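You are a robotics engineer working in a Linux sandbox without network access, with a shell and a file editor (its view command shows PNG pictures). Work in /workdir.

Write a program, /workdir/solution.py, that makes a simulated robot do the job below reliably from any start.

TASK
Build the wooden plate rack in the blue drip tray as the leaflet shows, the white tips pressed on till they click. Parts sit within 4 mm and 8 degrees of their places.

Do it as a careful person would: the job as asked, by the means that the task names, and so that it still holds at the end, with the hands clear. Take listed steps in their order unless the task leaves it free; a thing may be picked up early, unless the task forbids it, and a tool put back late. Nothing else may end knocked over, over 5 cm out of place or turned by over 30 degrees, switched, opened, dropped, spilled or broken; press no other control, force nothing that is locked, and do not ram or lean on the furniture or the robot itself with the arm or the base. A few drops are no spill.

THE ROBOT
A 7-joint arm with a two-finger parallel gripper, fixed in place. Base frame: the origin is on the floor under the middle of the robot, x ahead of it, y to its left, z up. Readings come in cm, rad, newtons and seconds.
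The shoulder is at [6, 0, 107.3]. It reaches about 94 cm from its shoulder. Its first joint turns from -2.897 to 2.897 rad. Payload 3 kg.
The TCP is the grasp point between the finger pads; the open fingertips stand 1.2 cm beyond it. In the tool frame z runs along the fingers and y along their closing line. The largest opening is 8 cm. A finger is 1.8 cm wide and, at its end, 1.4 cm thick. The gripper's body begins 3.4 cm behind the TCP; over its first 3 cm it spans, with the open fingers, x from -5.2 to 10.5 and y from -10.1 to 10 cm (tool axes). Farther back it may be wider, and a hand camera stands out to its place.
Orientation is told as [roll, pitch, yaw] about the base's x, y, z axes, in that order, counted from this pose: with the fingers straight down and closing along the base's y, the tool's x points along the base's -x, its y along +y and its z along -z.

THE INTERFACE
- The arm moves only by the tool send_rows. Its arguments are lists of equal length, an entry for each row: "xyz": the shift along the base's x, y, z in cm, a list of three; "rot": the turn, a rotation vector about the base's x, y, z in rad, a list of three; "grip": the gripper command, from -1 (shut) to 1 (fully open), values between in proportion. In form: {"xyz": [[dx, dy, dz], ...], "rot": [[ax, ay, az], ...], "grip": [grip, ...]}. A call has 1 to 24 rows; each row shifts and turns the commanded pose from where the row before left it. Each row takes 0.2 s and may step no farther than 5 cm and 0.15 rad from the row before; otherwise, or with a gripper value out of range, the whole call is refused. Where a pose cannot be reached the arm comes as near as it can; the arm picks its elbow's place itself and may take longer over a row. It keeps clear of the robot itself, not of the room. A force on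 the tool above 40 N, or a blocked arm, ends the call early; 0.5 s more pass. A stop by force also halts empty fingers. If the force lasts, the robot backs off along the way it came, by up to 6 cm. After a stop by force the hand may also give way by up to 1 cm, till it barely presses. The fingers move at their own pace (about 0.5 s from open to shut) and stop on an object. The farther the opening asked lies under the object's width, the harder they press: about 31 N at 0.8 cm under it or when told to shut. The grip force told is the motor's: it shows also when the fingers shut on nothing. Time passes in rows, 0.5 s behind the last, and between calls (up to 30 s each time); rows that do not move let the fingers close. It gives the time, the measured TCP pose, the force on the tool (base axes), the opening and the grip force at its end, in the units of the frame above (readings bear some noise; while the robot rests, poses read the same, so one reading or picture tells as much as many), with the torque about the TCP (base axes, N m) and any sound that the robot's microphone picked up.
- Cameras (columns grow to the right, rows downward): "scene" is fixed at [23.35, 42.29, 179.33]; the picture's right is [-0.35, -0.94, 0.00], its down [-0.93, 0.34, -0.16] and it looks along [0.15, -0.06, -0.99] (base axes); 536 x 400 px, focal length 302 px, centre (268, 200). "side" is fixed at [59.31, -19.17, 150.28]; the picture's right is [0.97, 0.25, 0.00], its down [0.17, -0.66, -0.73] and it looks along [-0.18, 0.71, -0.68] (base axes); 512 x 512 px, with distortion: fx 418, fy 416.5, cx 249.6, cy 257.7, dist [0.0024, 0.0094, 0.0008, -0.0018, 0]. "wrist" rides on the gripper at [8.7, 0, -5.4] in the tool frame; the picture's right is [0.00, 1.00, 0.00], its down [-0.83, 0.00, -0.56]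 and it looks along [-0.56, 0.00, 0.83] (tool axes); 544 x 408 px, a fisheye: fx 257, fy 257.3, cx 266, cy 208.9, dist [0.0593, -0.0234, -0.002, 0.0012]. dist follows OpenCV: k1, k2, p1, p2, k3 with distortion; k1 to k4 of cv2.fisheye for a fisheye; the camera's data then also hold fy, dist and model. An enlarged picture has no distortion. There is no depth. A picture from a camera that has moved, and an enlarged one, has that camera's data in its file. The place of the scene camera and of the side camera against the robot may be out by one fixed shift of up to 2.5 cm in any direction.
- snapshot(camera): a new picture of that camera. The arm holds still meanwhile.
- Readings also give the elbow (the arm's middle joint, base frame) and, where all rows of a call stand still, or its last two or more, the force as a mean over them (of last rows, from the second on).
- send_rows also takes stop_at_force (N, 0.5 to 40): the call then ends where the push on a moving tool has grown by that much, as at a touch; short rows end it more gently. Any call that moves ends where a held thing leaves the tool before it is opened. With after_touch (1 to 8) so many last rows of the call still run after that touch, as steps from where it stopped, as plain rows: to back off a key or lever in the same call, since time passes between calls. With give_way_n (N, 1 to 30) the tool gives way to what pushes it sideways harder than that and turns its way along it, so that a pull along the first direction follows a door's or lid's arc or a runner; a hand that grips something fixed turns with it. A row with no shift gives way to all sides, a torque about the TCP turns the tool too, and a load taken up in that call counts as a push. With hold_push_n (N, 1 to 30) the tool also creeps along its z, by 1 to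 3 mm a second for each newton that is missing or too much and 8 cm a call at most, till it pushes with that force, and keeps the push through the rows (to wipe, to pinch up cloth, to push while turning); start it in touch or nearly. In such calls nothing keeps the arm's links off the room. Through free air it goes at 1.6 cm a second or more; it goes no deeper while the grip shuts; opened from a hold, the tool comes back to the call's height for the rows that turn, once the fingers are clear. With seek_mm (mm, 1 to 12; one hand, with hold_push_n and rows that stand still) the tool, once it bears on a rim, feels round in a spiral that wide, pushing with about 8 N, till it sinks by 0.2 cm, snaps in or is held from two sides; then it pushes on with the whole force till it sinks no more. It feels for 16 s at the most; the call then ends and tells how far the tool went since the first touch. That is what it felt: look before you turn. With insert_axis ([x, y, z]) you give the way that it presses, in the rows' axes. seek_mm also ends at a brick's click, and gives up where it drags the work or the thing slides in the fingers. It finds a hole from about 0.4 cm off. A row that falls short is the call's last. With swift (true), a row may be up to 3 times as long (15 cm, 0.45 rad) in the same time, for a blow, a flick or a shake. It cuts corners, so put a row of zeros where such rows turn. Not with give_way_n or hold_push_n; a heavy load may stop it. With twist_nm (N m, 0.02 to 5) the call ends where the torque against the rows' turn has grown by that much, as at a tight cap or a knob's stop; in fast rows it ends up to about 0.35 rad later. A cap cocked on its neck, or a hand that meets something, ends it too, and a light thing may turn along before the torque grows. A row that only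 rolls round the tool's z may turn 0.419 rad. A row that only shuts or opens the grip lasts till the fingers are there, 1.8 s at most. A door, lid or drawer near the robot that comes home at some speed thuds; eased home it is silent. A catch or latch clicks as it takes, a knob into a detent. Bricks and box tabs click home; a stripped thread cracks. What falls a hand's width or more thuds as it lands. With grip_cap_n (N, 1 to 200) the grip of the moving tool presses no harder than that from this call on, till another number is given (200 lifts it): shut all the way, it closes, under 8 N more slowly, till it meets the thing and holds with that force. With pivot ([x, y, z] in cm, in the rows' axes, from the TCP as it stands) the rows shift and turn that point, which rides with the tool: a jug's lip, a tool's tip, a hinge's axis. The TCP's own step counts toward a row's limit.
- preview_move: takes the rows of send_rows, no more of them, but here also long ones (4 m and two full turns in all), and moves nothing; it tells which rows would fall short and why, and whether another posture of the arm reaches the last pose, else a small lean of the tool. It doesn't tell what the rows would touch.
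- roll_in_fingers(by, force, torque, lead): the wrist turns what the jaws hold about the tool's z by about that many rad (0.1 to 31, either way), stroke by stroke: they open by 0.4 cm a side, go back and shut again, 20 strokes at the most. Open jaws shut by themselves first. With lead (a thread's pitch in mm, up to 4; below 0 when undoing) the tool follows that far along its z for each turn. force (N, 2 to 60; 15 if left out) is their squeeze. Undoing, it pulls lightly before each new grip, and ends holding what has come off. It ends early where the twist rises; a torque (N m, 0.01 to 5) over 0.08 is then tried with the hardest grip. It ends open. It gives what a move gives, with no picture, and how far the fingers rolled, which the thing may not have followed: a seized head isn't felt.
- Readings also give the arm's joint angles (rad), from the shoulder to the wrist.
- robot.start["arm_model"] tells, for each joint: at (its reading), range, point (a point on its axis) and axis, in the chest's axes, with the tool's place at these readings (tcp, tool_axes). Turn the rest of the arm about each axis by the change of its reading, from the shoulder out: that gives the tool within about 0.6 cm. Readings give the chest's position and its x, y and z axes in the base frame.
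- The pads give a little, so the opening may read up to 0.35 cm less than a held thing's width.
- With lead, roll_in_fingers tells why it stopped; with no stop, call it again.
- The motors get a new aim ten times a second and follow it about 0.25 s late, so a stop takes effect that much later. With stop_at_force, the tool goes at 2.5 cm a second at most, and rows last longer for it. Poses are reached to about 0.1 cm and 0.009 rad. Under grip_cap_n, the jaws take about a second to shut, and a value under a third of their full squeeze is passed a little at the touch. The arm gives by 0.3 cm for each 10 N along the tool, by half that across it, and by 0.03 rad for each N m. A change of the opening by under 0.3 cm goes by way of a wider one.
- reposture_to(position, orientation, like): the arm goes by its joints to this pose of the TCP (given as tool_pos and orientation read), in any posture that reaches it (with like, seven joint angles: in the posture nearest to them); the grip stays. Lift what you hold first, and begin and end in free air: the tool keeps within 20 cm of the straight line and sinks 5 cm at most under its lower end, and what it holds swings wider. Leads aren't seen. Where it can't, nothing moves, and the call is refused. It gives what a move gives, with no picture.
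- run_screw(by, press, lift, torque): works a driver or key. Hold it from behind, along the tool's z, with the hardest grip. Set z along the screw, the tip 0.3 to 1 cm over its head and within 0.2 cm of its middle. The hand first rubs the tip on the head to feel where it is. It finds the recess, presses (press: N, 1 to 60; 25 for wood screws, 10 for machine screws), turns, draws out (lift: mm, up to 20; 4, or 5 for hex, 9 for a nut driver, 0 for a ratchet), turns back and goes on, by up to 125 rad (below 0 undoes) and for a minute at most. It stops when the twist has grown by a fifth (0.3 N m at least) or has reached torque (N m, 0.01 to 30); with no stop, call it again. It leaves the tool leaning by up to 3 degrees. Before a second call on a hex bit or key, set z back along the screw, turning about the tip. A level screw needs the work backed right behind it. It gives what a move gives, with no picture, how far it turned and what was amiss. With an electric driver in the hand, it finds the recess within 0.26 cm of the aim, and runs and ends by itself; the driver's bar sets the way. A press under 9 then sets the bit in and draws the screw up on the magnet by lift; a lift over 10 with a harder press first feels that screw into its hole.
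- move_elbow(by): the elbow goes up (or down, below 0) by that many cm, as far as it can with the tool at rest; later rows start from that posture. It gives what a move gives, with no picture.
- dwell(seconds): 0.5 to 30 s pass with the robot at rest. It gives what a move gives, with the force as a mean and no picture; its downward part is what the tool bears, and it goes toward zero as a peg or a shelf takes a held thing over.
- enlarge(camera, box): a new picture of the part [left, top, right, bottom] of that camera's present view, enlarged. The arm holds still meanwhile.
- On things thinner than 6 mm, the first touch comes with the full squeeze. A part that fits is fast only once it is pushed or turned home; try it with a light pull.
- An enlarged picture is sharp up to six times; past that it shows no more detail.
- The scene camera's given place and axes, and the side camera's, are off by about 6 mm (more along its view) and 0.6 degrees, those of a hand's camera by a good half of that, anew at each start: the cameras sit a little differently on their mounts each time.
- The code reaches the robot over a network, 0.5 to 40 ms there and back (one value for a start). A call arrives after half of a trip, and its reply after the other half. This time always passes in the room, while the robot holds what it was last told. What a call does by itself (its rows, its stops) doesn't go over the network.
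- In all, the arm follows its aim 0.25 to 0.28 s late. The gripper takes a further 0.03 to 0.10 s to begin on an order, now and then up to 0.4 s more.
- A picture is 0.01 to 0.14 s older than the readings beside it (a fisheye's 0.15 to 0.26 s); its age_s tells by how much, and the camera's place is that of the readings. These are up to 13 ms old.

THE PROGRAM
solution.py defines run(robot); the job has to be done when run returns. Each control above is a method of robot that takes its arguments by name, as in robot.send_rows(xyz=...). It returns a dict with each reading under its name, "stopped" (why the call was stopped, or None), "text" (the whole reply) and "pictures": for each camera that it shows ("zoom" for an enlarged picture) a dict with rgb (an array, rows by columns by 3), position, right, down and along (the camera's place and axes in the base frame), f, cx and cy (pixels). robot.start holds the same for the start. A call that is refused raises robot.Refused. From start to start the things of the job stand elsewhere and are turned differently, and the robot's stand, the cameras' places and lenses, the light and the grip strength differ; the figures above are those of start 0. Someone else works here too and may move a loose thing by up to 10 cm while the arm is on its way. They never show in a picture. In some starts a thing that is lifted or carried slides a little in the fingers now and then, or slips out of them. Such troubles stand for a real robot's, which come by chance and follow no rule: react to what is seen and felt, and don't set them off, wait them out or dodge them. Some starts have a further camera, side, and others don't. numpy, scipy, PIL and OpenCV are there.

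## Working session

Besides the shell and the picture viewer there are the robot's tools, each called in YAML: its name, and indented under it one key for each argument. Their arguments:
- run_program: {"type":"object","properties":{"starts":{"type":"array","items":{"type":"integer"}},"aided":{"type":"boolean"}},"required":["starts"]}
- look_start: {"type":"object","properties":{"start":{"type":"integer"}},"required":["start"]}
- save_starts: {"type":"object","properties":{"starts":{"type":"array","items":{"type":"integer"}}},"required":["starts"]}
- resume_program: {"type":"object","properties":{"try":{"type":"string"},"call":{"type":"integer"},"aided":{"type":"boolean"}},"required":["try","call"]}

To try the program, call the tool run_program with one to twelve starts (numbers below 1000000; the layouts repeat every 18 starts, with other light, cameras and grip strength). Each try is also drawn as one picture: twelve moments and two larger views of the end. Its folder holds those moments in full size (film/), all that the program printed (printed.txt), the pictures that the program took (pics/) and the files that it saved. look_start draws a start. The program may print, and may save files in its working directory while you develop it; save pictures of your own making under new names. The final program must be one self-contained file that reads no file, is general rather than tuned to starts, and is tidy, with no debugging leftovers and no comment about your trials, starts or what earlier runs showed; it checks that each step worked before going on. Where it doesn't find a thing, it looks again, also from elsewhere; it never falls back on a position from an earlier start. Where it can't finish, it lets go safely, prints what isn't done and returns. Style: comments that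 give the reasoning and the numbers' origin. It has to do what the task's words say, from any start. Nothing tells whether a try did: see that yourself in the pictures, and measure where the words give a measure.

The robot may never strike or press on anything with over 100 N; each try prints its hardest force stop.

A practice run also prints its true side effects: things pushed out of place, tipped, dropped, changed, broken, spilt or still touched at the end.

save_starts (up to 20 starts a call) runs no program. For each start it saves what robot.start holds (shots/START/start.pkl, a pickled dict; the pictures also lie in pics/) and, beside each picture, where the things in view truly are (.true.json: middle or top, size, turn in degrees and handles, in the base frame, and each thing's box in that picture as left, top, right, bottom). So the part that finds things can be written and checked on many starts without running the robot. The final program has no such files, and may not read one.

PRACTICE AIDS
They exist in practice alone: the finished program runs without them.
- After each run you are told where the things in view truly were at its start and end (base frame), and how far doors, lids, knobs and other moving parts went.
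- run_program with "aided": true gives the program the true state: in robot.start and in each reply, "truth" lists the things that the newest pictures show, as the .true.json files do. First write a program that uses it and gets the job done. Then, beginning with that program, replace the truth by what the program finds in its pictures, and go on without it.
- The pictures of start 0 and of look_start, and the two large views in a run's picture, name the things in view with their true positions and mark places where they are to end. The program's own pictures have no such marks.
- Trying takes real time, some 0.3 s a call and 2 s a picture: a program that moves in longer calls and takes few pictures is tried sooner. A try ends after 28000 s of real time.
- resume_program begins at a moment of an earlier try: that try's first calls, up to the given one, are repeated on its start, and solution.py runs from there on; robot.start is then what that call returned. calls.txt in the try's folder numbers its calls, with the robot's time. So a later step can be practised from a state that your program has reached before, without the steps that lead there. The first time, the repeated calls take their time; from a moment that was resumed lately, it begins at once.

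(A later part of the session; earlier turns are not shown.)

```bash
cd /workdir; for d in runs/033*; do echo $d; ls $d | head -30 | tr '\n' ' '; echo; done; cat slide2.py; cat dbg.py
```

```text
runs/033_start198
calls.txt film.png notes.txt o0002.jpg o0004.jpg o0006.jpg o0008.jpg o0010.jpg o0012.jpg o0014.jpg o0016.jpg o0018.jpg o0020.jpg o0022.jpg o0024.jpg o0026.jpg o0029.jpg o0038.jpg o0040.jpg o0042.jpg o0046.jpg o0048.jpg o0050.jpg o0052.jpg o0055.jpg o0061.jpg o0065.jpg o0080.jpg o0082.jpg o0084.jpg 
runs/033_start202
calls.txt film.png notes.txt o0002.jpg o0004.jpg o0006.jpg o0008.jpg o0010.jpg o0012.jpg o0014.jpg o0016.jpg o0018.jpg o0020.jpg o0022.jpg o0024.jpg o0026.jpg o0029.jpg o0038.jpg o0040.jpg o0042.jpg o0046.jpg o0048.jpg o0050.jpg o0054.jpg o0056.jpg o0058.jpg o0062.jpg o0064.jpg o0066.jpg o0068.jpg 
runs/033_start205
calls.txt film.png notes.txt o0002.jpg o0004.jpg o0006.jpg o0008.jpg o0010.jpg o0012.jpg o0014.jpg o0016.jpg o0018.jpg o0020.jpg o0022.jpg o0024.jpg o0026.jpg o0029.jpg o0039.jpg o0041.jpg o0043.jpg o0047.jpg o0049.jpg o0051.jpg o0054.jpg o0057.jpg o0063.jpg o0067.jpg o0075.jpg o0083.jpg o0091.jpg 
runs/033_start209
calls.txt film.png notes.txt o0002.jpg o0004.jpg o0006.jpg o0008.jpg o0010.jpg o0012.jpg o0014.jpg o0016.jpg o0018.jpg o0020.jpg o0022.jpg o0024.jpg o0026.jpg o0029.jpg o0038.jpg o0040.jpg o0042.jpg o0046.jpg o0048.jpg o0050.jpg o0052.jpg o0055.jpg o0061.jpg o0065.jpg o0072.jpg o0084.jpg o0086.jpg 
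runs/033_start212
calls.txt film.png notes.txt o0002.jpg o0004.jpg o0006.jpg o0008.jpg o0010.jpg o0012.jpg o0014.jpg o0016.jpg o0018.jpg o0020.jpg o0022.jpg o0024.jpg o0027.jpg o0030.jpg o0040.jpg o0042.jpg o0044.jpg o0048.jpg o0050.jpg o0052.jpg o0054.jpg o0058.jpg o0065.jpg o0069.jpg o0086.jpg o0088.jpg o0090.jpg 
runs/033_start213
calls.txt film.png notes.txt o0002.jpg o0004.jpg o0006.jpg o0008.jpg o0010.jpg o0012.jpg o0014.jpg o0016.jpg o0018.jpg o0020.jpg o0022.jpg o0024.jpg o0026.jpg o0029.jpg o0037.jpg o0039.jpg o0041.jpg o0045.jpg o0047.jpg o0049.jpg o0052.jpg o0054.jpg o0056.jpg o0060.jpg o0062.jpg o0064.jpg o0066.jpg 

# practice harness: long slides (by a shallow grip that the model is not told of) and tumbling drops of bars
RANGE={'dowel':(1.1,2.25),'peg':(1.3,2.6),'cup':(1.0,1.9),'tip':(.5,1.1),'rail':(.5,1.0),'foot':(.3,.7)}
_app=Hands.approach; _pick=Hands.pick; _send=Arm.send; _st={'arm':None,'rng':None,'pick':False,'n':{}}
def approach(self,part,goal):
    grip,hand=_app(self,part,goal)
    if _st['rng'] is None: _st['rng']=np.random.default_rng(int(self.robot.start['pictures']['wrist']['rgb'].sum()%100000))
    if _st['pick'] and part.kind in RANGE and not part.quarters and not hasattr(part,'slid') and (part.kind not in BARS or hasattr(part,'drops')) and _st['rng'].random()<.7:
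        part.slid=d=_st['rng'].uniform(*RANGE[part.kind]); hand=hand.raised(d); self.arm.move(hand,step=.5,rest=2); part.pose=part.pose.raised(d); note('SLIDE',part.kind,d)
    return grip,hand
def pick(self,part,goal):
    _st['pick']=True
    try: _pick(self,part,goal)
    finally: _st['pick']=False
    if part.kind in BARS and not hasattr(part,'drops'):
        part.drops=1; n=_st['n'][part.kind]=_st['n'].get(part.kind,0)+1
        if n==1: _st['arm']=part.pose.R[:,part.solids[0][1].argmax()]*_st['rng'].choice([-1,1])
def send(self,rows,**o):
    if _st['arm'] is not None and self.held and len(rows)>=4:
        ax=_st['arm']; _st['arm']=None; z=np.zeros(3); far=self.slack(self.pose)<8; k=3 if far else 5
        rows=[(UP*3,z)]*(3 if self.held.kind=='rail' else 4)+[(-self.outward(self.pose.p)*.8*far,ax*.13)]*k+[(z,z)]*2; g=[-1.0]*len(rows)+[0.3]*3; rows+=[(z,z)]*3+[(UP*3,-ax*.13)]*k; g+=[-1.]*k
        self.read(self.robot.send_rows(xyz=[[float(v) for v in r[0]] for r in rows],rot=[[float(v) for v in r[1]] for r in rows],grip=g))
        note('DROP',self.held.kind,self.width); h=self.held; self.held=None; h.pose=h.pose.raised(-20); raise Lost(h,'was dropped')
    return _send(self,rows,**o)
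Hands.approach=approach; Hands.pick=pick; Arm.send=send

import time, pickle, traceback, os
np.set_printoptions(precision=2,suppress=True,linewidth=250)
def _f(x):
    if isinstance(x,(float,np.floating)): return f'{x:.2f}'
    if isinstance(x,np.ndarray): return '['+' '.join(f'{v:.3f}' if abs(v)<.1 else f'{v:.2f}' for v in x.ravel())+']'
    if isinstance(x,(list,tuple)): return '('+' '.join(_f(v) for v in x)+')'
    return str(x)
LOG=open('notes.txt','w')
def note(*a): LOG.write(f'{Spy.n:3d} '+' '.join(_f(x) for x in a)+'\n'); LOG.flush()
class Spy:
    n=0; views=[]; job=None; recs=[]; truth={}
    def __init__(s,r): s.r=r; s.start=r.start; s.Refused=r.Refused
    def flush(s):
        for n,v in Spy.views:
            sc=Spy.job.scene; im=np.ascontiguousarray(v.picture['rgb'][:,:,::-1]).copy()
            for t in sc.things:
                P,_=visible_edges(t,v,sc.things)
                for u,w in v.project(t.pose(P)): cv2.circle(im,(int(round(u*16)),int(round(w*16))),8,(0,0,255),-1,cv2.LINE_AA,4)
            cv2.imwrite(f'o{n:04d}.jpg',im)
            Spy.recs.append((n,v.picture,v.tool.p,v.opening,(sc.mount.told.p,sc.mount.told.R,sc.mount.true.p,sc.mount.true.R),[(t.kind,t.pose.p,t.pose.R,sc.things.index(t.home) if t.home in sc.things else -1) for t in sc.things],sc.things.index(sc.arm.held) if sc.arm.held in sc.things else -1))
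        Spy.views=[]
    def __getattr__(s,k):
        f=getattr(s.r,k)
        def g(**kw):
            if k not in('snapshot','enlarge'): s.flush()
            Spy.n+=1; r=f(**kw)
            if r.get('stopped') and 'as much as was asked' not in r['stopped']: note('   stopped:',r['stopped'],r['width'],r['tool_pos'])
            if r.get('truth') is not None and k in('snapshot','enlarge'): Spy.truth[Spy.n]=r['truth']
            extra=set(r)-{'stopped','text','clock','tool_pos','orientation','contact_force','torque','width','grasp_force','joint angles','elbow','pictures','chest position','chest axes','mean force','truth'}
            extra={x for x in extra if not x.startswith(('joints allow','stopped in row'))} if k not in('snapshot','enlarge') else 0
            if extra: note('   extra',{k:r[k] for k in extra})
            return r
        return g
_vi=View.__init__
def _init(s,*a,**k):
    _vi(s,*a,**k)
    if s.mount and Spy.n: Spy.views.append((Spy.n,s))
View.__init__=_init
def run(robot):
    t0=time.time(); spy=Spy(robot); job=Spy.job=Job(spy)
    try: print('missing',job.work())
    except Exception: traceback.print_exc(limit=-3,file=LOG); print(traceback.format_exc(limit=-1))
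    spy.flush(); pickle.dump(Spy.truth,open('truth.pkl','wb')); pickle.dump(Spy.recs,open('recs.pkl','wb')); LOG.flush()
    print('done',sum(p.part is not None for p in job.places),'real',round(time.time()-t0),'cpu',round(time.process_time()))
```

```bash
cd /workdir; cat src/a_head.py src/b_shapes.py src/c_arm.py
```

```text
"""Builds the wooden plate rack in its drip tray, in the leaflet's order.

  1 tray   2 feet between the tray's ribs, pins away from the ring   3 rails onto the pins
  4 five dowels into the back rail   5 five into the front rail   6 dark pegs into the feet
  7 white tips onto the pegs   8 cutlery cup into the ring

The fits leave about 1 mm, but the hand camera may sit 4 mm off on its mount. So the program
first calibrates that camera on the parts, and then measures each part, its seat in the fingers
and its place by fitting edge models to enlarged pictures. Lengths are in cm, angles in rad.
"""
import contextlib
import functools
import itertools

import cv2
import numpy as np
from scipy.ndimage import gaussian_filter1d
from scipy.spatial.transform import Rotation

UP = np.array([0.0, 0.0, 1.0])


class Trouble(Exception):
    """A step did not work; the caller looks again and retries, or gives up."""


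class GivenUp(Exception):
    """A step has failed in all its tries."""


class Cramped(Trouble):
    """The hand has no room, or no reach, for a step."""


class Lost(Trouble):
    """A part has left the fingers, or is not where it should be."""

    def __init__(self, part, how):
        super().__init__(f"the {part.kind} {how}")
        self.part = part


# ---------------------------------------------------------------------------------------------
# Poses

def rot(vector):
    return Rotation.from_rotvec(vector).as_matrix()


def rotvec(matrix):
    return Rotation.from_matrix(matrix).as_rotvec()


def wrap(angle):
    return (angle + np.pi) % (2 * np.pi) - np.pi


def unit(v):
    return v / np.maximum(np.linalg.norm(v, axis=-1, keepdims=True), 1e-9)


class Pose:
    """A place p and the axes R (as columns) of a frame."""

    def __init__(self, p=(0, 0, 0), R=None):
        self.p = np.array(p, float)
        self.R = np.eye(3) if R is None else np.array(R, float)

    def __call__(self, points):
        return np.asarray(points, float) @ self.R.T + self.p

    def __mul__(self, other):
        R = self.R @ other.R
        return Pose(self(other.p), 1.5 * R - 0.5 * R @ R.T @ R)  # keeps rounding from growing

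    def local(self, points):
        return (np.asarray(points, float) - self.p) @ self.R

    def inv(self):
        return Pose(-self.p @ self.R, self.R.T)

    def shifted(self, by):
        return Pose(self.p + by, self.R)

    def raised(self, by):
        return self.shifted(UP * by)

    def nudged(self, step):
        """Shifted by step[:3] and turned about its origin by step[3:], both in its own axes."""
        return self * Pose(step[:3], rot(step[3:]))

    @property
    def yaw(self):
        return np.arctan2(self.R[1, 0], self.R[0, 0])


def flat(x, y, z, yaw=0.0):
    return Pose((x, y, z), rot(UP * yaw))


FINGERS_DOWN = np.diag([-1.0, 1.0, -1.0])  # the tool's axes at orientation [0, 0, 0]


def hand_pose(p, yaw, tilt=0.0, roll=0.0):
    """The tool at p. It tilts about its closing line; a tilt over 0 lifts the camera's side."""
    return Pose(p, Rotation.from_euler("xyz", [roll, tilt, yaw]).as_matrix() @ FINGERS_DOWN)


def hand_angles(pose):
    """The yaw, tilt and roll of hand_pose."""
    return Rotation.from_matrix(pose.R @ FINGERS_DOWN).as_euler("xyz")[::-1]


# ---------------------------------------------------------------------------------------------
# The parts' shapes, measured in calibrated close-ups. Each frame has its origin under the
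# middle of the upright part; the tray's y points away from its ring.

TRAY_FLOOR, TRAY_WALL = 0.4, 1.6
RING_Y, RING_R, RING_TOP = -5.8, 3.3, 1.2
FOOT_X, FOOT_H, PIN_H = 12.5, 2.4, 1.6
FOOT_HOLE_Y, FRONT_PIN_Y, BACK_PIN_Y = -6.5, 0.5, 7.5
RAIL_H = 2.0
DOWEL_XS = (-9.0, -4.5, 0.0, 4.5, 9.0)
DOWEL_H, PEG_H, SPIGOT_H, TIP_H, CUP_H = 8.5, 11.8, 0.9, 1.87, 9.0
RAIL_HOLE, FOOT_HOLE = 1.72, 1.9  # the holes' depths
STAND_H, STAND_FLOOR = 2.7, 0.6
STAND_HOLES = [(x, y) for y in (-5.0, 0.0, 5.0) for x in (-2.5, 2.5)]
LEAFLET_LEAN = np.radians(32)

# Where in each kind of thing a rod can stand.
HOLES = {
    "stand": [(x, y, STAND_FLOOR) for x, y in STAND_HOLES],
    "rail": [(x, 0, RAIL_H - RAIL_HOLE) for x in DOWEL_XS],
    "foot": [(0, FOOT_HOLE_Y, FOOT_H - FOOT_HOLE)],
}
SHOULDER = (0, 0, PEG_H - SPIGOT_H)  # where a tip sits on a peg


def box(x0, x1, y0, y1, z0, z1):
    """A solid: its middle, its half sizes, and whether it is round about z."""
    low, high = np.array([x0, y0, z0], float), np.array([x1, y1, z1], float)
    return (low + high) / 2, np.abs(high - low) / 2, False


def rod(x, y, r, z0, z1):
    return box(x - r, x + r, y - r, y + r, z0, z1)[:2] + (True,)


SOLIDS = {
    "tray": [box(-15.3, 15.3, -10.3, 10.3, 0, TRAY_FLOOR)]
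    + [box(s * 15.0, s * 15.3, -10.3, 10.3, 0, TRAY_WALL) for s in (-1, 1)]
    + [box(-15.3, 15.3, s * 10.0, s * 10.3, 0, TRAY_WALL) for s in (-1, 1)]
    + [box(s * x, s * (x + 0.35), -8, 8, 0, 0.8) for s in (-1, 1) for x in (11.05, 13.6)],
    "ring": [rod(0, 0, RING_R, TRAY_FLOOR, RING_TOP)],
    "foot": [box(-1, 1, -9.85, 9.85, 0, FOOT_H)]
    + [rod(0, y, 0.4, FOOT_H, FOOT_H + PIN_H) for y in (FRONT_PIN_Y, BACK_PIN_Y)],
    "rail": [box(-14.3, 14.3, -1.1, 1.1, 0, RAIL_H)],
    "dowel": [rod(0, 0, 0.49, 0, DOWEL_H)],
    "peg": [rod(0, 0, 0.49, 0, PEG_H - SPIGOT_H), rod(0, 0, 0.34, PEG_H - SPIGOT_H, PEG_H)],
    "tip": [rod(0, 0, 0.8, 0, 1.45)],  # and a cone on that
    "cup": [rod(0, 0, 2.8, 0, CUP_H)],
    "stand": [box(-4.2, 4.2, -6.8, 6.8, 0, STAND_H)],
    "leaflet": [box(-21.3, 21.3, 0, 0.3, 0, 30.5)],
}

# Circles that show besides the solids' outlines: (x, y, z, radius). A bore begins 0.13 inside
# a face, where its countersink ends. Those with z under 0.5 show from below, the others from above.
CIRCLES = {
    "rail": [(x, 0, RAIL_H - 0.13, 0.515) for x in DOWEL_XS]
    + [(x, 0, z, 0.445) for x in (-FOOT_X, FOOT_X) for z in (RAIL_H - 0.13, 0.13)],
    "foot": [(0, FOOT_HOLE_Y, FOOT_H - 0.13, 0.52)],
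    "stand": [(x, y, STAND_H, 0.655) for x, y in STAND_HOLES],
    "cup": [(0, 0, CUP_H, 2.8), (0, 0, CUP_H, 2.49)],
    "ring": [(0, 0, RING_TOP, RING_R), (0, 0, RING_TOP, 2.97)],
    "tip": [(0, 0, TIP_H, 0.49)],
    "dowel": [(0, 0, DOWEL_H, 0.37)],
    "peg": [(0, 0, PEG_H, 0.24)],
}


def hand_solids(opening):
    """The gripper in the tool frame, from the data sheet and from side views of it."""
    w = opening / 2
    fingers = [b for s in (-1, 1) for b in (
        box(-0.9, 0.9, s * w, s * (w + 1.4), -0.7, 1.2),
        box(-1.0, 1.0, s * (w + 0.4), s * (w + 2.1), -1.6, -0.7),
        box(-1.1, 1.1, s * (w + 0.4), s * (w + 2.7), -3.4, -1.6))]
    body = [box(-2.2, 2.2, -10.2, 10.2, -6, -3.4), box(-3.2, 3.2, -10.4, 10.4, -11, -6),
            box(-5.3, -2.2, -4.5, 4.5, -8.5, -4.3),   # the box on its back
            box(7.9, 11.5, -1.5, 1.5, -8.5, -4.7),    # the camera
            box(3.2, 8.5, -0.7, 0.7, -10, -6.5),      # and its bracket
            box(-5, 5, -5, 5, -27, -11)]              # the wrist
    return fingers, body


def line_edge(a, b, gap=0.5):
    """Points along an edge, with its direction at each."""
    a, b = np.array(a, float), np.array(b, float)
    n = max(int(np.linalg.norm(b - a) / gap), 8)
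    share = (np.arange(n) + 1.0) / (n + 1)
    return a + share[:, None] * (b - a), np.tile(unit(b - a), (n, 1))


def arc_edge(x, y, z, r, middle=0.0, span=np.pi):
    n = int(np.clip(8 * span * np.sqrt(r / 0.5), 12, 48))
    a = middle + span * (2 * (np.arange(n) + 0.5) / n - 1)
    return (np.stack([x + r * np.cos(a), y + r * np.sin(a), z + 0 * a], 1),
            np.stack([-np.sin(a), np.cos(a), 0 * a], 1))


def box_edges(middle, half, eye):
    """The edges of the faces that are turned to the eye."""
    edges = []
    for i in range(3):
        j, k = (i + 1) % 3, (i + 2) % 3
        for sj, sk in itertools.product((-1, 1), repeat=2):
            if sj * (eye - middle)[j] > half[j] or sk * (eye - middle)[k] > half[k]:
                at, along = middle.copy(), np.eye(3)[i] * half[i]
                at[j] += sj * half[j]
                at[k] += sk * half[k]
                edges.append(line_edge(at - along, at + along))
    return edges


def rod_edges(middle, half, eye, chamfer):
    """A rod's outline: two flanks and an arc at each end. chamfer is (bottom, top)."""
    (x, y, z), r = middle, half[0]
    ends = (z - half[2] + chamfer[0], z + half[2] - chamfer[1])
    toward = np.arctan2(eye[1] - y, eye[0] - x)
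    spread = np.arccos(min(r / max(np.hypot(eye[0] - x, eye[1] - y), 1e-6), 1.0))
    edges = [line_edge(*[(x + r * np.cos(a), y + r * np.sin(a), e) for e in ends], gap=0.25)
             for a in (toward - spread, toward + spread) if spread > 0]
    for end, sign, cut in zip(ends, (-1, 1), chamfer):
        faces_eye = sign * (eye[2] - end) > 0
        side = (toward + np.pi, np.pi - spread) if faces_eye else (toward, spread)
        # Seen flatter than 45 degrees, the chamfer's inner rim makes the outline.
        grazing = abs(eye[2] - end) < np.hypot(eye[0] - x, eye[1] - y)
        if grazing:
            edges.append(arc_edge(x, y, end + sign * cut, r - cut, side[0], side[1] * 0.6))
        elif side[1] > 0:
            edges.append(arc_edge(x, y, end, r, side[0], side[1] * 0.9))
    return edges


def tray_edges(eye):
    """The tray's outline: the rounded rim of a far wall, the rounded foot of a near one."""
    edges = []
    for turn, reach, run in ((0, 15.31, 9.3), (1, 10.3, 14.3), (2, 15.31, 9.3), (3, 10.3, 14.3)):
        R = rot(UP * turn * np.pi / 2)
        out, z = (reach, 1.47) if eye @ R[:, 0] < reach else (reach - 0.17, 0.18)
        edges.append(line_edge(R @ (out, -run, z), R @ (out, run, z)))
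    return edges


RODS, BARS = ("dowel", "peg"), ("foot", "rail")
ROLLERS = (*RODS, "cup")  # these come to lie when they fall
ROUND = (*ROLLERS, "tip", "ring")
CHAMFERS = {"dowel": (0.19, 0.15), "peg": (0.19, 0.1), "foot": (0.0, 0.12), "tip": (0.08, 0.0), "cup": (0.2, 0.0)}


@functools.lru_cache(None)
def surface(kind):
    """Points on the kind's solids, near enough together that no finger passes between them."""
    gap, points = 0.7 if kind == "leaflet" else 0.4, []
    for middle, half, is_round in SOLIDS[kind]:
        grid = np.stack(np.meshgrid(*[np.linspace(-1, 1, int(2 * h / gap) + 2) for h in half]), -1).reshape(-1, 3)
        grid = grid[np.abs(grid).max(1) == 1]
        if is_round:
            grid[:, :2] = unit(grid[:, :2]) * np.abs(grid[:, :2]).max(1, keepdims=True)
        points.append(middle + half * grid[grid[:, 2] > -1])
    return np.vstack(points)


def distance_to(points, solid):
    """How far the nearest of the points is from a box; below 0 inside it."""
    if not len(points):
        return np.inf
    x, y, z = (np.abs(points - solid[0]) - solid[1]).T
    outside = np.sqrt(np.maximum(x, 0) ** 2 + np.maximum(y, 0) ** 2 + np.maximum(z, 0) ** 2)
    return (outside + np.minimum(np.maximum(np.maximum(x, y), z), 0)).min()


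def corners_of(solids):
    signs = np.array(list(itertools.product((-1, 1), repeat=3)))
    return np.vstack([middle + signs * half for middle, half, _ in solids])


@functools.lru_cache(None)
def rolled(kind, quarters):
    """The pose of a part that has rolled over by so many quarter turns, in a level frame under its middle."""
    middle, half, _ = SOLIDS[kind][0]
    turn = rot(np.eye(3)[half[:2].argmax()] * quarters * np.pi / 2)
    return Pose(UP * np.abs(turn @ half)[2], turn) * Pose(-middle)


def quarters_of(kind, pose):
    """By how many quarter turns a part at this pose has rolled over: 0 if it is upright."""
    if kind not in BARS:
        return int(pose.R[2, 2] < 0.8)
    return max(range(4), key=lambda quarters: pose.R[2] @ rolled(kind, quarters).R[2])


class Thing:
    """A part or an obstacle, with the pose at which it was last seen."""

    def __init__(self, kind, pose, home=None):
        self.kind, self.pose, self.solids = kind, pose, SOLIDS[kind]
        corners = corners_of(self.solids)
        self.middle = (corners.min(0) + corners.max(0)) / 2
        self.size = np.linalg.norm(corners - self.middle, axis=1).max()
        self.home, self.riders = None, []  # what it stands in or on, and what stands in or on it
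        self.settle_on(home)

    @property
    def quarters(self):
        return quarters_of(self.kind, self.pose)

    @property
    def centre(self):
        return self.pose(self.solids[0][0])

    def settle_on(self, home):
        if self.home:
            self.home.riders.remove(self)
        self.home = home
        if home:
            home.riders.append(self)

    def family(self):
        return [self] + [t for rider in self.riders for t in rider.family()]

    def move_to(self, pose):
        change = pose * self.pose.inv()
        for thing in self.family():
            thing.pose = change * thing.pose

    def points(self):
        return self.pose(surface(self.kind))

    def edges(self, eye):
        """Points and directions, in the thing's frame, of the edges that show from eye."""
        if self.kind == "tray":
            edges = tray_edges(eye)
        elif self.kind == "leaflet":
            edges = [line_edge((-21.3, 0, 0), (21.3, 0, 0))] + [line_edge((x, 0, 0), (x, 0, 15)) for x in (-21.3, 21.3)]
        else:
            edges = [arc_edge(*c) for c in CIRCLES.get(self.kind, []) if (eye[2] > c[2]) == (c[2] > 0.5)]
            bottom, top = CHAMFERS.get(self.kind, (0, 0))
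            for k, (middle, half, is_round) in enumerate(self.solids):
                # Pins and spigots rise from the first solid without a chamfer.
                edges += (rod_edges(middle, half, eye, (bottom * (k == 0), top)) if is_round
                          else box_edges(middle, half, eye))
        return np.vstack([e[0] for e in edges]), np.vstack([e[1] for e in edges])

    def corners(self):
        return self.pose(corners_of(self.solids))

    def gone_from(self, pose):
        """How far its corners are from where they were at that pose."""
        return np.linalg.norm(self.corners() - pose(corners_of(self.solids)), axis=1).max()

    def may_hide(self, eye, points):
        """A quick test with a ball round the thing."""
        way = unit(points - eye)
        to_middle = self.pose(self.middle) - eye
        return (np.linalg.norm(np.cross(way, to_middle), axis=1) < self.size + 0.1).any()


def blocked(eye, points, solid, margin):
    """Which of the sight lines from eye to points pass through a solid grown by margin."""
    middle, half, is_round = solid
    start, way, half = eye - middle, (points - eye).T, half + margin
    way = np.where(np.abs(way) < 1e-9, 1e-9, way)
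    enter, leave = 0.0, 1.0
    if is_round:
        a, b = way[0] ** 2 + way[1] ** 2, start[:2] @ way[:2]
        root = np.sqrt(np.maximum(b * b - a * (start[:2] @ start[:2] - half[0] ** 2), 0))
        enter, leave = np.maximum((-b - root) / a, 0), np.minimum((-b + root) / a, 1)
    for i in (2,) if is_round else (0, 1, 2):
        t0, t1 = (-half[i] - start[i]) / way[i], (half[i] - start[i]) / way[i]
        enter, leave = np.maximum(enter, np.minimum(t0, t1)), np.minimum(leave, np.maximum(t0, t1))
    return enter < leave


# ---------------------------------------------------------------------------------------------
# The arm

class Arm:
    """Absolute moves on top of the robot's relative rows."""

    def __init__(self, robot):
        self.robot = robot
        self.held = self.seat = None  # the part in the fingers, and its pose in the tool frame
        self.sounds = ""
        self.read(robot.start)
        self.opening = self.width
        model = robot.start["arm_model"]
        points = np.array(model["point"], float)
        self.shoulder = points[0] + robot.start["chest position"]
        self.upper_arm, self.forearm = np.linalg.norm(points[3] - points[1]), np.linalg.norm(points[5] - points[3])
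        wrist = (points[5] - model["tcp"]) @ np.array(model["tool_axes"]).T
        self.wrist_back, self.wrist_aside = -wrist[2], np.hypot(wrist[0], wrist[1])
        low, high = model["range"][6]  # the last joint reads (bearing from the shoulder - yaw)
        self.yaw_range = (-high, -low)
        # The sixth joint's reading falls as the hand bends outward.
        self.most_bend = self.bend(self.pose) + robot.start["joint angles"][5] - model["range"][5][0]

    def read(self, reply):
        self.reply = reply
        roll, tilt, yaw = reply["orientation"]
        self.pose = hand_pose(reply["tool_pos"], yaw, tilt, roll)
        self.width = reply["width"]
        self.sounds += str(reply.get("heard", ""))
        self.hold(self.held, self.seat)
        return reply

    def hold(self, part, seat=None):
        self.held, self.seat = part, seat
        if part:
            part.move_to(self.pose * seat)

    def bearing(self, p):
        return np.arctan2(p[1] - self.shoulder[1], p[0] - self.shoulder[0])

    def radius(self, p):
        return np.hypot(*(p - self.shoulder)[:2])

    def outward(self, p):
        return unit((p - self.shoulder) * (1, 1, 0))

    def twist(self, pose):
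        """The hand's yaw against its bearing, counted within the last joint's range."""
        middle = np.mean(self.yaw_range)
        return middle + wrap(hand_angles(pose)[0] - self.bearing(pose.p) - middle)

    def slack(self, pose):
        """How far the arm is from full stretch at this pose; below 0 it is out of reach."""
        q = pose.p - self.wrist_back * pose.R[:, 2] - self.shoulder
        along = q @ pose.R[:, 2]
        across = np.sqrt(max(q @ q - along ** 2, 0))
        return self.upper_arm + self.forearm - np.hypot(along, across - self.wrist_aside)

    def bend(self, pose):
        """By how much more than the forearm the hand points outward, with the elbow up."""
        out, z = self.outward(pose.p), pose.R[:, 2]
        lean = np.arctan2(z @ out, -z[2])
        q = pose.p - self.wrist_back * z - self.wrist_aside * (np.cos(lean) * out + np.sin(lean) * UP) - self.shoulder
        d = np.linalg.norm(q)
        at_wrist = np.arccos(min((self.forearm ** 2 + d ** 2 - self.upper_arm ** 2) / (2 * self.forearm * d), 1))
        return lean - np.arctan2(q @ out, -q[2]) + at_wrist

    def wrist_allows(self, pose, margin):
        """True if the last two joints stay this far from their ends."""
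        low, high = self.yaw_range
        return low + margin <= self.twist(pose) <= high - margin and self.bend(pose) <= self.most_bend - margin / 2

    def send(self, rows, **options):
        """Runs rows of (shift, turn), 24 to a call. True unless the robot stopped early."""
        grip = float(np.clip(self.opening / 4 - 1, -1, 1))
        for first in range(0, len(rows), 24):
            batch = rows[first:first + 24]
            self.read(self.robot.send_rows(xyz=[[float(v) for v in r[0]] for r in batch],
                                           rot=[[float(v) for v in r[1]] for r in batch],
                                           grip=[grip] * len(batch), **options))
            if self.held and self.width < 0.4:  # the thinnest thing held, a pin, reads 0.7
                part, self.held = self.held, None
                raise Lost(part, "has slipped out of the fingers")
            if self.reply["stopped"]:
                return False
        return True

    def route(self, a, b, step=3.5):
        """Poses from a to b on a straight line; the yaw goes the way that the last joint allows."""
        angles = [hand_angles(a), hand_angles(b)]
        bearing = self.bearing(a.p)
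        angles[0][0] = bearing + self.twist(a)
        angles[1][0] = bearing + wrap(self.bearing(b.p) - bearing) + self.twist(b)
        turn = angles[1] - angles[0]
        n = int(max(np.ceil(np.linalg.norm(b.p - a.p) / step), np.ceil(np.abs(turn).sum() / 0.145), 1))
        return [hand_pose(a.p + (b.p - a.p) * k / n, *(angles[0] + turn * k / n)) for k in range(1, n + 1)]

    def detour(self, start, end, is_clear):
        """Stops from start to end: straight, or nearer the shoulder if reach or is_clear demand it."""
        for inset in (0, 6, 12, 20):
            inner = [p.shifted(-inset * self.outward(p.p)) for p in (start, end) if inset]
            stops = [start, *inner, end]
            way = [p for a, b in zip(stops, stops[1:]) for p in self.route(a, b)]
            if all(self.slack(p) > 0.3 and is_clear(p) for p in way[:-1]):
                break
        return stops

    def move(self, *goals, step=3.5, rest=0, **options):
        """Goes through the goals, then rests for so many rows."""
        poses = [self.pose]
        for goal in goals:
            poses += self.route(poses[-1], goal, step)
        rows = [(b.p - a.p, rotvec(b.R @ a.R.T)) for a, b in zip(poses, poses[1:])]
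        return self.send(rows + [(np.zeros(3), np.zeros(3))] * rest, **options)

    def trim(self, goal, within=0.04):
        """Takes out what the joints' friction leaves of a move (about 0.1 cm and 0.01 rad)."""
        for _ in range(2):
            miss, turn = goal.p - self.pose.p, rotvec(goal.R @ self.pose.R.T)
            if np.linalg.norm(miss[:2]) <= within and abs(miss[2]) <= 0.15 and np.linalg.norm(turn) <= 0.008:
                break
            if not self.move(goal, rest=1):
                return False
        return True

    def grip(self, opening):
        self.opening = opening
        return self.send([(np.zeros(3), np.zeros(3))] * 2)
```

```bash
cd /workdir; cat src/h_eyes.py
```

```text
# ---------------------------------------------------------------------------------------------
# What is where

# The share of a model's edge points that lie on an edge is 0.4 to 0.9 where the thing is, and
# under 0.25 on other things. A find's merit is that share times its pattern's likeness.
MATCH = 0.33
MERIT = dict.fromkeys(PATTERNS, 0.2) | {"cup": 0.15, "tray": 0.12, "tip": 0.1}
LOOSE = ("stand", "rail", "foot", "cup", "tip")
# For a fallen part: each pattern that it may show, with the quarter turns that it may then have made.
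RESTS = {"foot": {"foot": (0, 1, 3)}, "rail": {"rail": (0, 1, 2, 3)}, "dowel": {"dowel": (1,)}, "peg": {"peg": (1,)},
         "tip": {"tip": (0,)}, "cup": {"cup": (0,), "lying cup": (1,)}}


def matches(thing, share, count):
    """The cup has the bench's colour, so less of its outline shows."""
    return count >= 12 and share >= (0.23 if thing.kind == "cup" else MATCH)


class Scene:
    """The things on the bench, as far as the hand camera has shown them."""

    def __init__(self, robot, arm):
        self.robot, self.arm = robot, arm
        self.mount = Mount(arm.pose, robot.start["pictures"]["wrist"])
        self.things, self.lost = [], []
        self.tray = self.ring = self.bench = None
        self.tray_home = None  # where the tray would stand if the hand had not moved it
        self.surveys = 0

    def all(self, *kinds):
        return [t for t in self.things if t.kind in kinds]

    def snapshot(self):
        picture = self.robot.snapshot(camera="wrist")["pictures"]["wrist"]
        return View(picture, self.mount, self.arm.pose.p, self.arm.width)

    def enlarge(self, points):
        """An enlarged picture of the square round these points."""
        whole = self.robot.start["pictures"]["wrist"]
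        size = np.array(whole["rgb"].shape[1::-1])
        pixels = np.clip(to_pixels(whole, (self.arm.pose * self.mount.true).local(points)), 0, size)
        half = np.clip(np.ptp(pixels, axis=0).max() / 2, 45, size[1] / 2)
        middle = np.clip((pixels.min(0) + pixels.max(0)) / 2, half, size - half)
        corners = [int(v) for v in (*(middle - half), *(middle + half))]
        picture = self.robot.enlarge(camera="wrist", box=corners)["pictures"]["zoom"]
        return View(picture, self.mount, self.arm.pose.p, self.arm.width)

    def station(self, target, height, tilt=0.3, twist=0.0):
        """The hand's pose from which the camera, this high over the target, looks at it."""
        pose = hand_pose((0, 0, 0), self.arm.bearing(target) + twist, tilt)
        camera = pose * self.mount.true
        pose = pose.shifted(target + camera.R[:, 2] * height / camera.R[2, 2] - camera.p)
        while (self.arm.slack(pose) < 3 or not self.clears_leaflet(pose)) and self.arm.radius(pose.p) > 40:
            pose = pose.shifted(-self.arm.outward(pose.p))
        return pose

    def clears_leaflet(self, hand):
        """The leaflet is the one thing that is too tall to pass over."""
        arm = self.arm
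        solids = sum(hand_solids(arm.opening), [])
        if arm.held:
            load = arm.seat(corners_of(arm.held.solids))
            solids.append(box(*np.stack([load.min(0), load.max(0)], 1).ravel()))
        return all(distance_to(hand.local(t.points()[::3]), solid) > 1.0
                   for t in self.all("leaflet") for solid in solids)

    def fly(self, goal, by_way_of=None):
        """Goes to rest at a pose that is high over all things, as the present one or by_way_of is."""
        arm = self.arm
        stops = arm.detour(by_way_of or arm.pose, goal, self.clears_leaflet)
        # The arm follows 0.25 s late and so cuts corners: it is to be clear before it turns off.
        stops = [by_way_of] + stops if by_way_of else stops[1:]
        if not arm.move(*stops, rest=3):
            raise Trouble(f"the arm was stopped on its way ({arm.reply['stopped']})")

    def view_from(self, pose):
        self.fly(pose)
        return self.snapshot()

    def sight_tray(self):
        """The tray's rough pose: from the first pictures, else by looking round."""
        arm, pictures = self.arm, self.robot.start["pictures"]
        # As a first guess, the bench is some 30 cm under the hand.
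        level = flat(*arm.shoulder[:2], arm.pose.p[2] - 31)
        views = [View(pictures["wrist"], self.mount, arm.pose.p, arm.width), View(pictures["scene"])]
        sightings = sorted(filter(None, (rough_tray(v, level, 110) for v in views)), key=lambda s: -s[0])
        aims = [s[1].p for s in sightings] + [
            (level * flat(0, 0, 0, arm.bearing(arm.pose.p) + turn))((70, 0, 0)) for turn in (0, -0.7, -1.4, 0.7)]
        for aim in aims:
            view = self.view_from(self.station(aim, 42))
            seen = rough_tray(view, flat(*aim), 50)
            if seen and seen[0] > 0.3:
                if np.linalg.norm(seen[1].p - aim) > 8:
                    view = self.view_from(self.station(seen[1].p, 42))
                    seen = rough_tray(view, flat(*seen[1].p), 40) or seen
                pose = seen[1]
                return view, pose * flat(0, 0, 0, np.pi * (pose.R[:, 1] @ arm.outward(pose.p) < 0))
        raise Trouble("the tray is not to be seen")

    def fit_tray(self, rough, views):
        """Fits the tray, and roughly the camera's mount, to views from all round."""
        # The sight lines to the tray's middle meet at about its true height.
        across, aims, turns = [0.01 * np.eye(3)], [0.01 * (rough.p + UP)], [0.0]
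        for view in views:
            seen = rough_tray(view, flat(*rough.p), 30)
            if seen and seen[0] > 0.4:
                way = unit(seen[1].p + UP - view.camera.p)
                across.append(np.eye(3) - np.outer(way, way))
                aims.append(across[-1] @ view.camera.p)
                turns.append(wrap(2 * (seen[1].yaw - rough.yaw)) / 2)
        start = flat(*np.linalg.solve(sum(across), sum(aims)) - UP, rough.yaw + np.median(turns))
        results = []
        for rise in (0.0, -1.5, 1.5, -3.0, 3.0):
            tray, self.mount.true = Thing("tray", start.raised(rise)), self.mount.told
            for mount, widths in ((None, (1.2, 0.9, 0.6)), (self.mount, (0.6, 0.4)), (self.mount, (0.25, 0.15, 0.08))):
                share = fit([Freedom([tray], tray.pose, (1, 1, 1, 0, 0, 0.05))], views, [], mount, widths)[tray][0]
            results.append((share, tray, self.mount.true))
        share, tray, self.mount.true = max(results, key=lambda result: result[0])
        note("tray", [(r[0], r[1].pose.p[2]) for r in results], self.mount.error())
        if share < 0.5:
            raise Trouble("the tray's outline does not fit")
        return tray

    def survey(self):
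        """Finds the bench's height, calibrates the camera and finds all parts."""
        self.mount.true, self.mount.doubt = self.mount.told, 0.45
        first, rough = self.sight_tray()
        aside = (0, 4, -4)[self.surveys % 3]  # after a failed survey it looks from elsewhere
        self.surveys += 1
        views = [first] + [self.view_from(self.station(rough((x, aside - 2, 0)), 38)) for x in (-28, 28)]
        views += [self.view_from(self.station(rough((aside, -12, 1)), 30, tilt, twist))
                  for twist, tilt in ((-1.5, 0.45), (1.5, 0.45), (3.0, 0.1))]
        tray = self.tray = self.fit_tray(rough, views)
        self.mount.doubt = 0.2
        rings = [Thing("ring", tray.pose * flat(0, 0, 0, turn) * flat(0, RING_Y, 0)) for turn in (0, np.pi)]
        shares = [locate(on_bench(ring, 0.05, 0), views, [tray])[0] for ring in rings]
        tray.pose = tray.pose * flat(0, 0, 0, np.pi * np.argmax(shares))
        self.ring = Thing("ring", tray.pose * flat(0, RING_Y, 0), tray)
        self.things, self.bench = [tray, self.ring], Bench(tray, views)

        for kind in ("leaflet", "stand", "stand", "rail", "rail", "foot", "foot", "cup"):
            self.add(kind, views)
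        self.calibrate()
        for thing, shift in itertools.product(self.all("tray", "leaflet", *LOOSE), (0.6, 0.15)):
            self.measure(thing, views, shift)
        self.fill_stands(views)
        for foot in self.all("foot"):
            scan_along(foot, views, self.things)
        self.bench.map(views, self.things)
        self.tray_home = tray.pose.p
        for _ in range(2):
            self.add("tip", views)

    def add(self, kind, views):
        """Finds one more thing of a kind; if need be in further pictures, which join the views."""
        refuted = []
        for x, y in ((None, None), (-32, 10), (32, 10), (-22, -18), (22, -18), (0, 5)):
            if x is not None:
                views.append(self.view_from(self.station(self.tray.pose((x, y, 0)), 36, 0.15)))
            for _ in range(3):
                thing, merit = find(kind, self.bench, views, self.things + refuted)
                note("find", kind, merit)
                if merit < MERIT[kind]:
                    break
                if kind != "tip" or self.confirm(thing):
                    return self.things.append(thing)
                refuted.append(thing)
        if kind != "leaflet":
            raise Trouble(f"a {kind} is not to be seen")

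    def confirm(self, thing):
        """Measures a small thing in a close-up. False if it is something else."""
        self.fly(self.station(thing.pose.p, 28, 0.25))
        view = self.enlarge(thing.pose([(x, y, 1) for x in (-2.5, 2.5) for y in (-2.5, 2.5)]))
        share, count = self.measure(thing, [view], 0.3)
        note("confirm", thing.kind, thing.pose.p, share, count)
        return share > 0.48 and count >= 12

    def calibrate(self):
        """Fits the camera's mount to close-ups of a rail's holes, taken from four sides."""
        rails = self.all("rail")
        aim = min((r.pose.p for r in rails), key=lambda p: np.linalg.norm(p - self.tray.pose.p))
        near = aim + [(x, y, 2) for x in (-10, 10) for y in (-10, 10)]
        views = []
        for twist, tilt in ((3.0, 0.1), (1.5, 0.45), (0.0, 0.0), (-1.5, 0.45)):
            self.fly(self.station(aim, 27, tilt, twist))
            views.append(self.enlarge(near))
        level = Freedom(rails + [self.tray], self.tray.pose, (0, 0, 0.5, 0, 0, 0))
        each = [on_bench(t, 0.5, 0.03) for t in rails] + [on_bench(self.tray, 0.5, 0.03, [self.ring])]
        scores = fit([level] + each, views, self.things, self.mount, (0.2, 0.12, 0.08, 0.04, 0.03, 0.03))
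        if max(scores[rail][0] for rail in rails) < 0.45:
            raise Trouble("the hand camera's calibration does not fit")
        self.bench.top = self.tray.pose.p[2]
        for thing in self.things:
            thing.pose = thing.pose.raised(self.bench.top - thing.pose.p[2])
        self.bench.chart.frame.p[2] = self.bench.top

    def fill_stands(self, views):
        """Notes the rods in the stands' holes. The two darkest are the pegs."""
        rods = [Thing("dowel", stand.pose * flat(*hole), stand)
                for stand in self.all("stand") for hole in HOLES["stand"]]
        shades = [brightness_along(rod, views, rods, np.arange(4, 8.2, 0.5))[0] for rod in rods]
        for rank, k in enumerate(np.argsort(shades)):
            self.things.append(Thing("peg" if rank < 2 else "dowel", rods[k].pose, rods[k].home))
            rods[k].settle_on(None)

    def measure(self, thing, views, shift=0.15):
        """Fits a standing thing's pose near where it was. If it does not match, it keeps the old one."""
        old = thing.pose
        # The tray's own outline is soft; its ring and the parts in it have sharper edges.
        helpers = [t for t in thing.family() if thing is self.tray and t.kind in ("ring", "foot", "rail")]
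        share, count = locate(on_bench(thing, shift, 0.6 * shift / thing.size, helpers), views, self.things)
        if not matches(thing, share, count):
            thing.move_to(old)
        return share, count

    def measure_well(self, thing, views):
        """measure, with a wider search too: a narrow one can lock on a shadow beside an edge."""
        near, pose = self.measure(thing, views, 0.1), thing.pose
        wide = self.measure(thing, views, 0.28)
        if wide[0] > near[0] + 0.05 and wide[1] >= 30:
            return wide
        thing.move_to(pose)
        return near

    def measure_rod(self, rod, views):
        """measure for a rod in a hole. If that matches poorly, it may lean: by 0.16 rad at most, in a stand."""
        start = rod.pose
        straight, pose = self.measure(rod, views, 0.1), rod.pose
        if straight[0] < 0.55:
            rod.move_to(start)
            freedom = Freedom(rod.family(), Pose(start(UP)), (0.05, 0.05, 0, 0.08, 0.08, 0))
            leaning = locate(freedom, views, self.things)
            note("lean", straight[0], leaning, rod.pose.R[:2, 2])
            if leaning[0] > straight[0] + 0.08 and matches(rod, *leaning):
                return leaning
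            rod.move_to(pose)
        return straight

    def follow(self, thing, views):
        """Finds a loose thing anew within 13 cm of where it was. True if it is found."""
        kind, old = thing.kind, thing.pose
        others = [t for t in self.things if t not in thing.family()]
        half = 13 + PATTERNS[kind][3]
        chart = Chart(flat(*old.p[:2], self.bench.top), half, half, 0.4 if kind == "tray" else 0.2)
        best = MERIT[kind], None
        for likeness, pose in candidates(kind, chart, views, self.bench, others, 12):
            if likeness <= best[0] or np.linalg.norm((pose.p - old.p)[:2]) > 13:
                continue
            # The patterns are the same turned half round, so the nearer way is taken.
            thing.move_to(pose * flat(0, 0, 0, np.pi * (pose.R[:, 0] @ old.R[:, 0] < 0)))
            share, count = self.measure(thing, views, 0.6 if kind == "tray" else 0.25)
            if matches(thing, share, count) and likeness * share > best[0]:
                best = likeness * share, thing.pose
        thing.move_to(best[1] or old)
        if thing is self.tray:
            self.tray_home = self.tray_home + thing.pose.p - old.p
        if best[1] and kind in BARS:
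            scan_along(thing, views, self.things)
            self.measure(thing, views)
        return bool(best[1])

    def refresh(self, view):
        """Checks the loose things that the view shows well. Returns those that were moved or are gone."""
        changed = []
        for thing in [t for t in self.all("tray", *LOOSE) if t.home is None and t is not self.arm.held]:
            ray = thing.pose(thing.middle) - view.camera.p
            if thing.quarters or np.linalg.norm(ray) > 42 or not view.shows(thing.corners()).any():
                continue
            old = thing.pose
            share, count = self.measure(thing, [view], 0.1)
            whole = count > 0.55 * len(thing.edges(old.local(view.camera.p))[0])
            if matches(thing, share, count) or not whole:
                thing.move_to(old)  # measuring is left to a look that is aimed at the thing
            else:
                self.follow(thing, [view])
                changed.append(thing)
        return changed

    # ----- lost parts

    def lose(self, part):
        part.settle_on(None)
        self.things.remove(part)
        self.lost.append(part)

    def free_holes(self, *kinds):
        """Each hole in these kinds of things that holds no rod, as (host, place in the host)."""
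        return [(host, hole) for host in self.all(*kinds) for hole in HOLES[host.kind]
                if all(np.linalg.norm(rod.pose.p - host.pose(hole)) > 1 for rod in self.all(*RODS))]

    def resting_poses(self, part, pattern, views, middle):
        """Where a fallen part's pattern shows round a point. Yields (likeness, quarters, is level, pose)."""
        kind, half, sides = part.kind, 16 + PATTERNS[pattern][3], RESTS[part.kind][pattern]
        ends = [flat(0, 0, 0, turn) for turn in ((0, np.pi) if kind == "peg" else (0,))]
        sizes = np.abs(rolled(kind, sides[0]).R @ part.solids[0][1])
        known = [t for t in self.things if kind != "dowel" or t.kind != "stand"]
        # It lies on the bench or on a stand, or has come down with one end on something.
        for rise in (0.0, 0.7, 1.4, 2.1, STAND_H) if any(sides) else (0.0,):
            chart = Chart(flat(*middle[:2], self.bench.top + rise), half, half, 0.2)
            level = rise in (0, STAND_H)
            lean = np.eye(3)[sizes[:2].argmin()] * np.arcsin(rise / sizes.max())
            for likeness, ground in candidates(pattern, chart, views, self.bench, known, 3 if kind in BARS else 6):
                ground = ground.raised(TRAY_FLOOR * (rise == 0 and self.in_tray(ground.p)))
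                for side, end, sign in itertools.product(sides, ends, (0,) if level else (-1, 1)):
                    yield likeness, side, level, ground * end * Pose(R=rot(sign * lean)) * rolled(kind, side)

    def in_tray(self, point):
        return (np.abs(self.tray.pose.local(point)[:2]) < (15, 10)).all()

    def settle(self, part, views, level):
        """Fits a fallen part closely. A level one may turn out to lean, if that matches clearly better."""
        if part.kind in BARS:
            scan_along(part, views, self.things)
        match, pose = locate(on_bench(part, 0.15, 0.01), views, self.things), part.pose
        if not (part.kind in BARS or part.quarters):
            return match
        axis, turn = pose.R[:, part.solids[0][1].argmax()], 0.4 / part.size
        freedom = Freedom([part], flat(*part.centre, np.arctan2(axis[1], axis[0])), (0.1, 0.2, 0.5, 0, turn, 0))
        locate(freedom, views, self.things)
        if part.kind in RODS:  # it may bridge two things; wide windows let both of its ends find their height
            freedom = Freedom([part], freedom.frame, (0.4, 0.4, 0.8, 0, 0.2, 0.05))
            fit([freedom], views, self.things, widths=(0.5, 0.3, 0.15, 0.08))
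        spread = (0.2, 0.2, 0.2, 0.1 * (part.kind in BARS), turn / 4, turn / 2)
        free = locate(Freedom([part], freedom.frame, spread), views, self.things)
        if free[0] - 0.08 > match[0] - 0.08 * (not level) and part.corners()[:, 2].min() > self.bench.top - 0.25:
            return free[0] - 0.08, free[1]
        part.pose = pose
        return match[0] - 0.08 * (not level), match[1]

    def guesses(self, part, views, middle):
        """Fits the part in turn to each way in which it may have come to rest. Yields the match and its home."""
        if part.kind in RODS:
            seats = self.free_holes(*HOLES)
        else:
            seats = [(peg, SHOULDER) for peg in self.all("peg") if part.kind == "tip" and not peg.riders]
        for host, seat in seats:
            part.pose = host.pose * flat(*seat)
            yield (self.measure_rod if part.kind in RODS else self.measure_well)(part, views), host
            if host.kind == "stand":  # it may also stand loose beside the hole
                part.pose = host.pose * flat(*seat[:2], STAND_H)
                locate(on_bench(part, 1.2, 0), views, self.things)
                yield locate(on_bench(part, 0.1, 0), views, self.things), host
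        best = {}  # for each side that may be up, level and leaning: the merit and the pose
        rests = [self.resting_poses(part, pattern, views, middle) for pattern in RESTS[part.kind]]
        for likeness, side, level, pose in itertools.chain(*rests):
            merit = best.get((side, level), (0.1,))[0]
            if likeness > merit:
                part.pose = pose
                share, _ = locate(on_bench(part, 0.3, 0.25 / part.size), views, self.things)
                if likeness * share > merit:
                    best[side, level] = likeness * share, part.pose
        for (_, level), (merit, part.pose) in best.items():
            note("  start", _, level, merit, part.centre)
            if merit > 0.7 * max(merit for merit, _ in best.values()):
                yield self.settle(part, views, level), self.tray if self.in_tray(part.centre) else None

    def seek(self, part, views, middle):
        """Sets a lost part to where these views of the bench round a point show it. True if they do."""
        last, best = part.pose, (5.0, None, None)
        # The cup's outline is faint, and a tip is only 12 px wide unless the picture is enlarged.
        even = 0.22 if part.kind == "cup" or part.kind == "tip" and not views[0].is_enlarged else 0.4
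        for (share, count), home in self.guesses(part, views, middle):
            note("guess", share, count, part.quarters, part.centre, part.pose.R[2])
            if part.kind == "cup" and part.quarters:  # only its slots tell its ends apart
                ends = [Thing("cup", pose) for pose in (part.pose, end_for_end(part.pose, CUP_H))]
                contrasts = [slot_contrast(end, views) for end in ends]
                note("slots", contrasts)
                part.pose = ends[np.argmax(contrasts)].pose
                share *= abs(contrasts[0] - contrasts[1]) > 0.08
            # Each edge point that matches speaks for a guess, and each that doesn't against it.
            evidence = (share - even) * count
            if evidence > best[0] and share > even + 0.05 and count >= 40:
                best = evidence, part.pose, home
        part.pose = best[1] or last
        part.settle_on(best[2])
        return bool(best[1])
```

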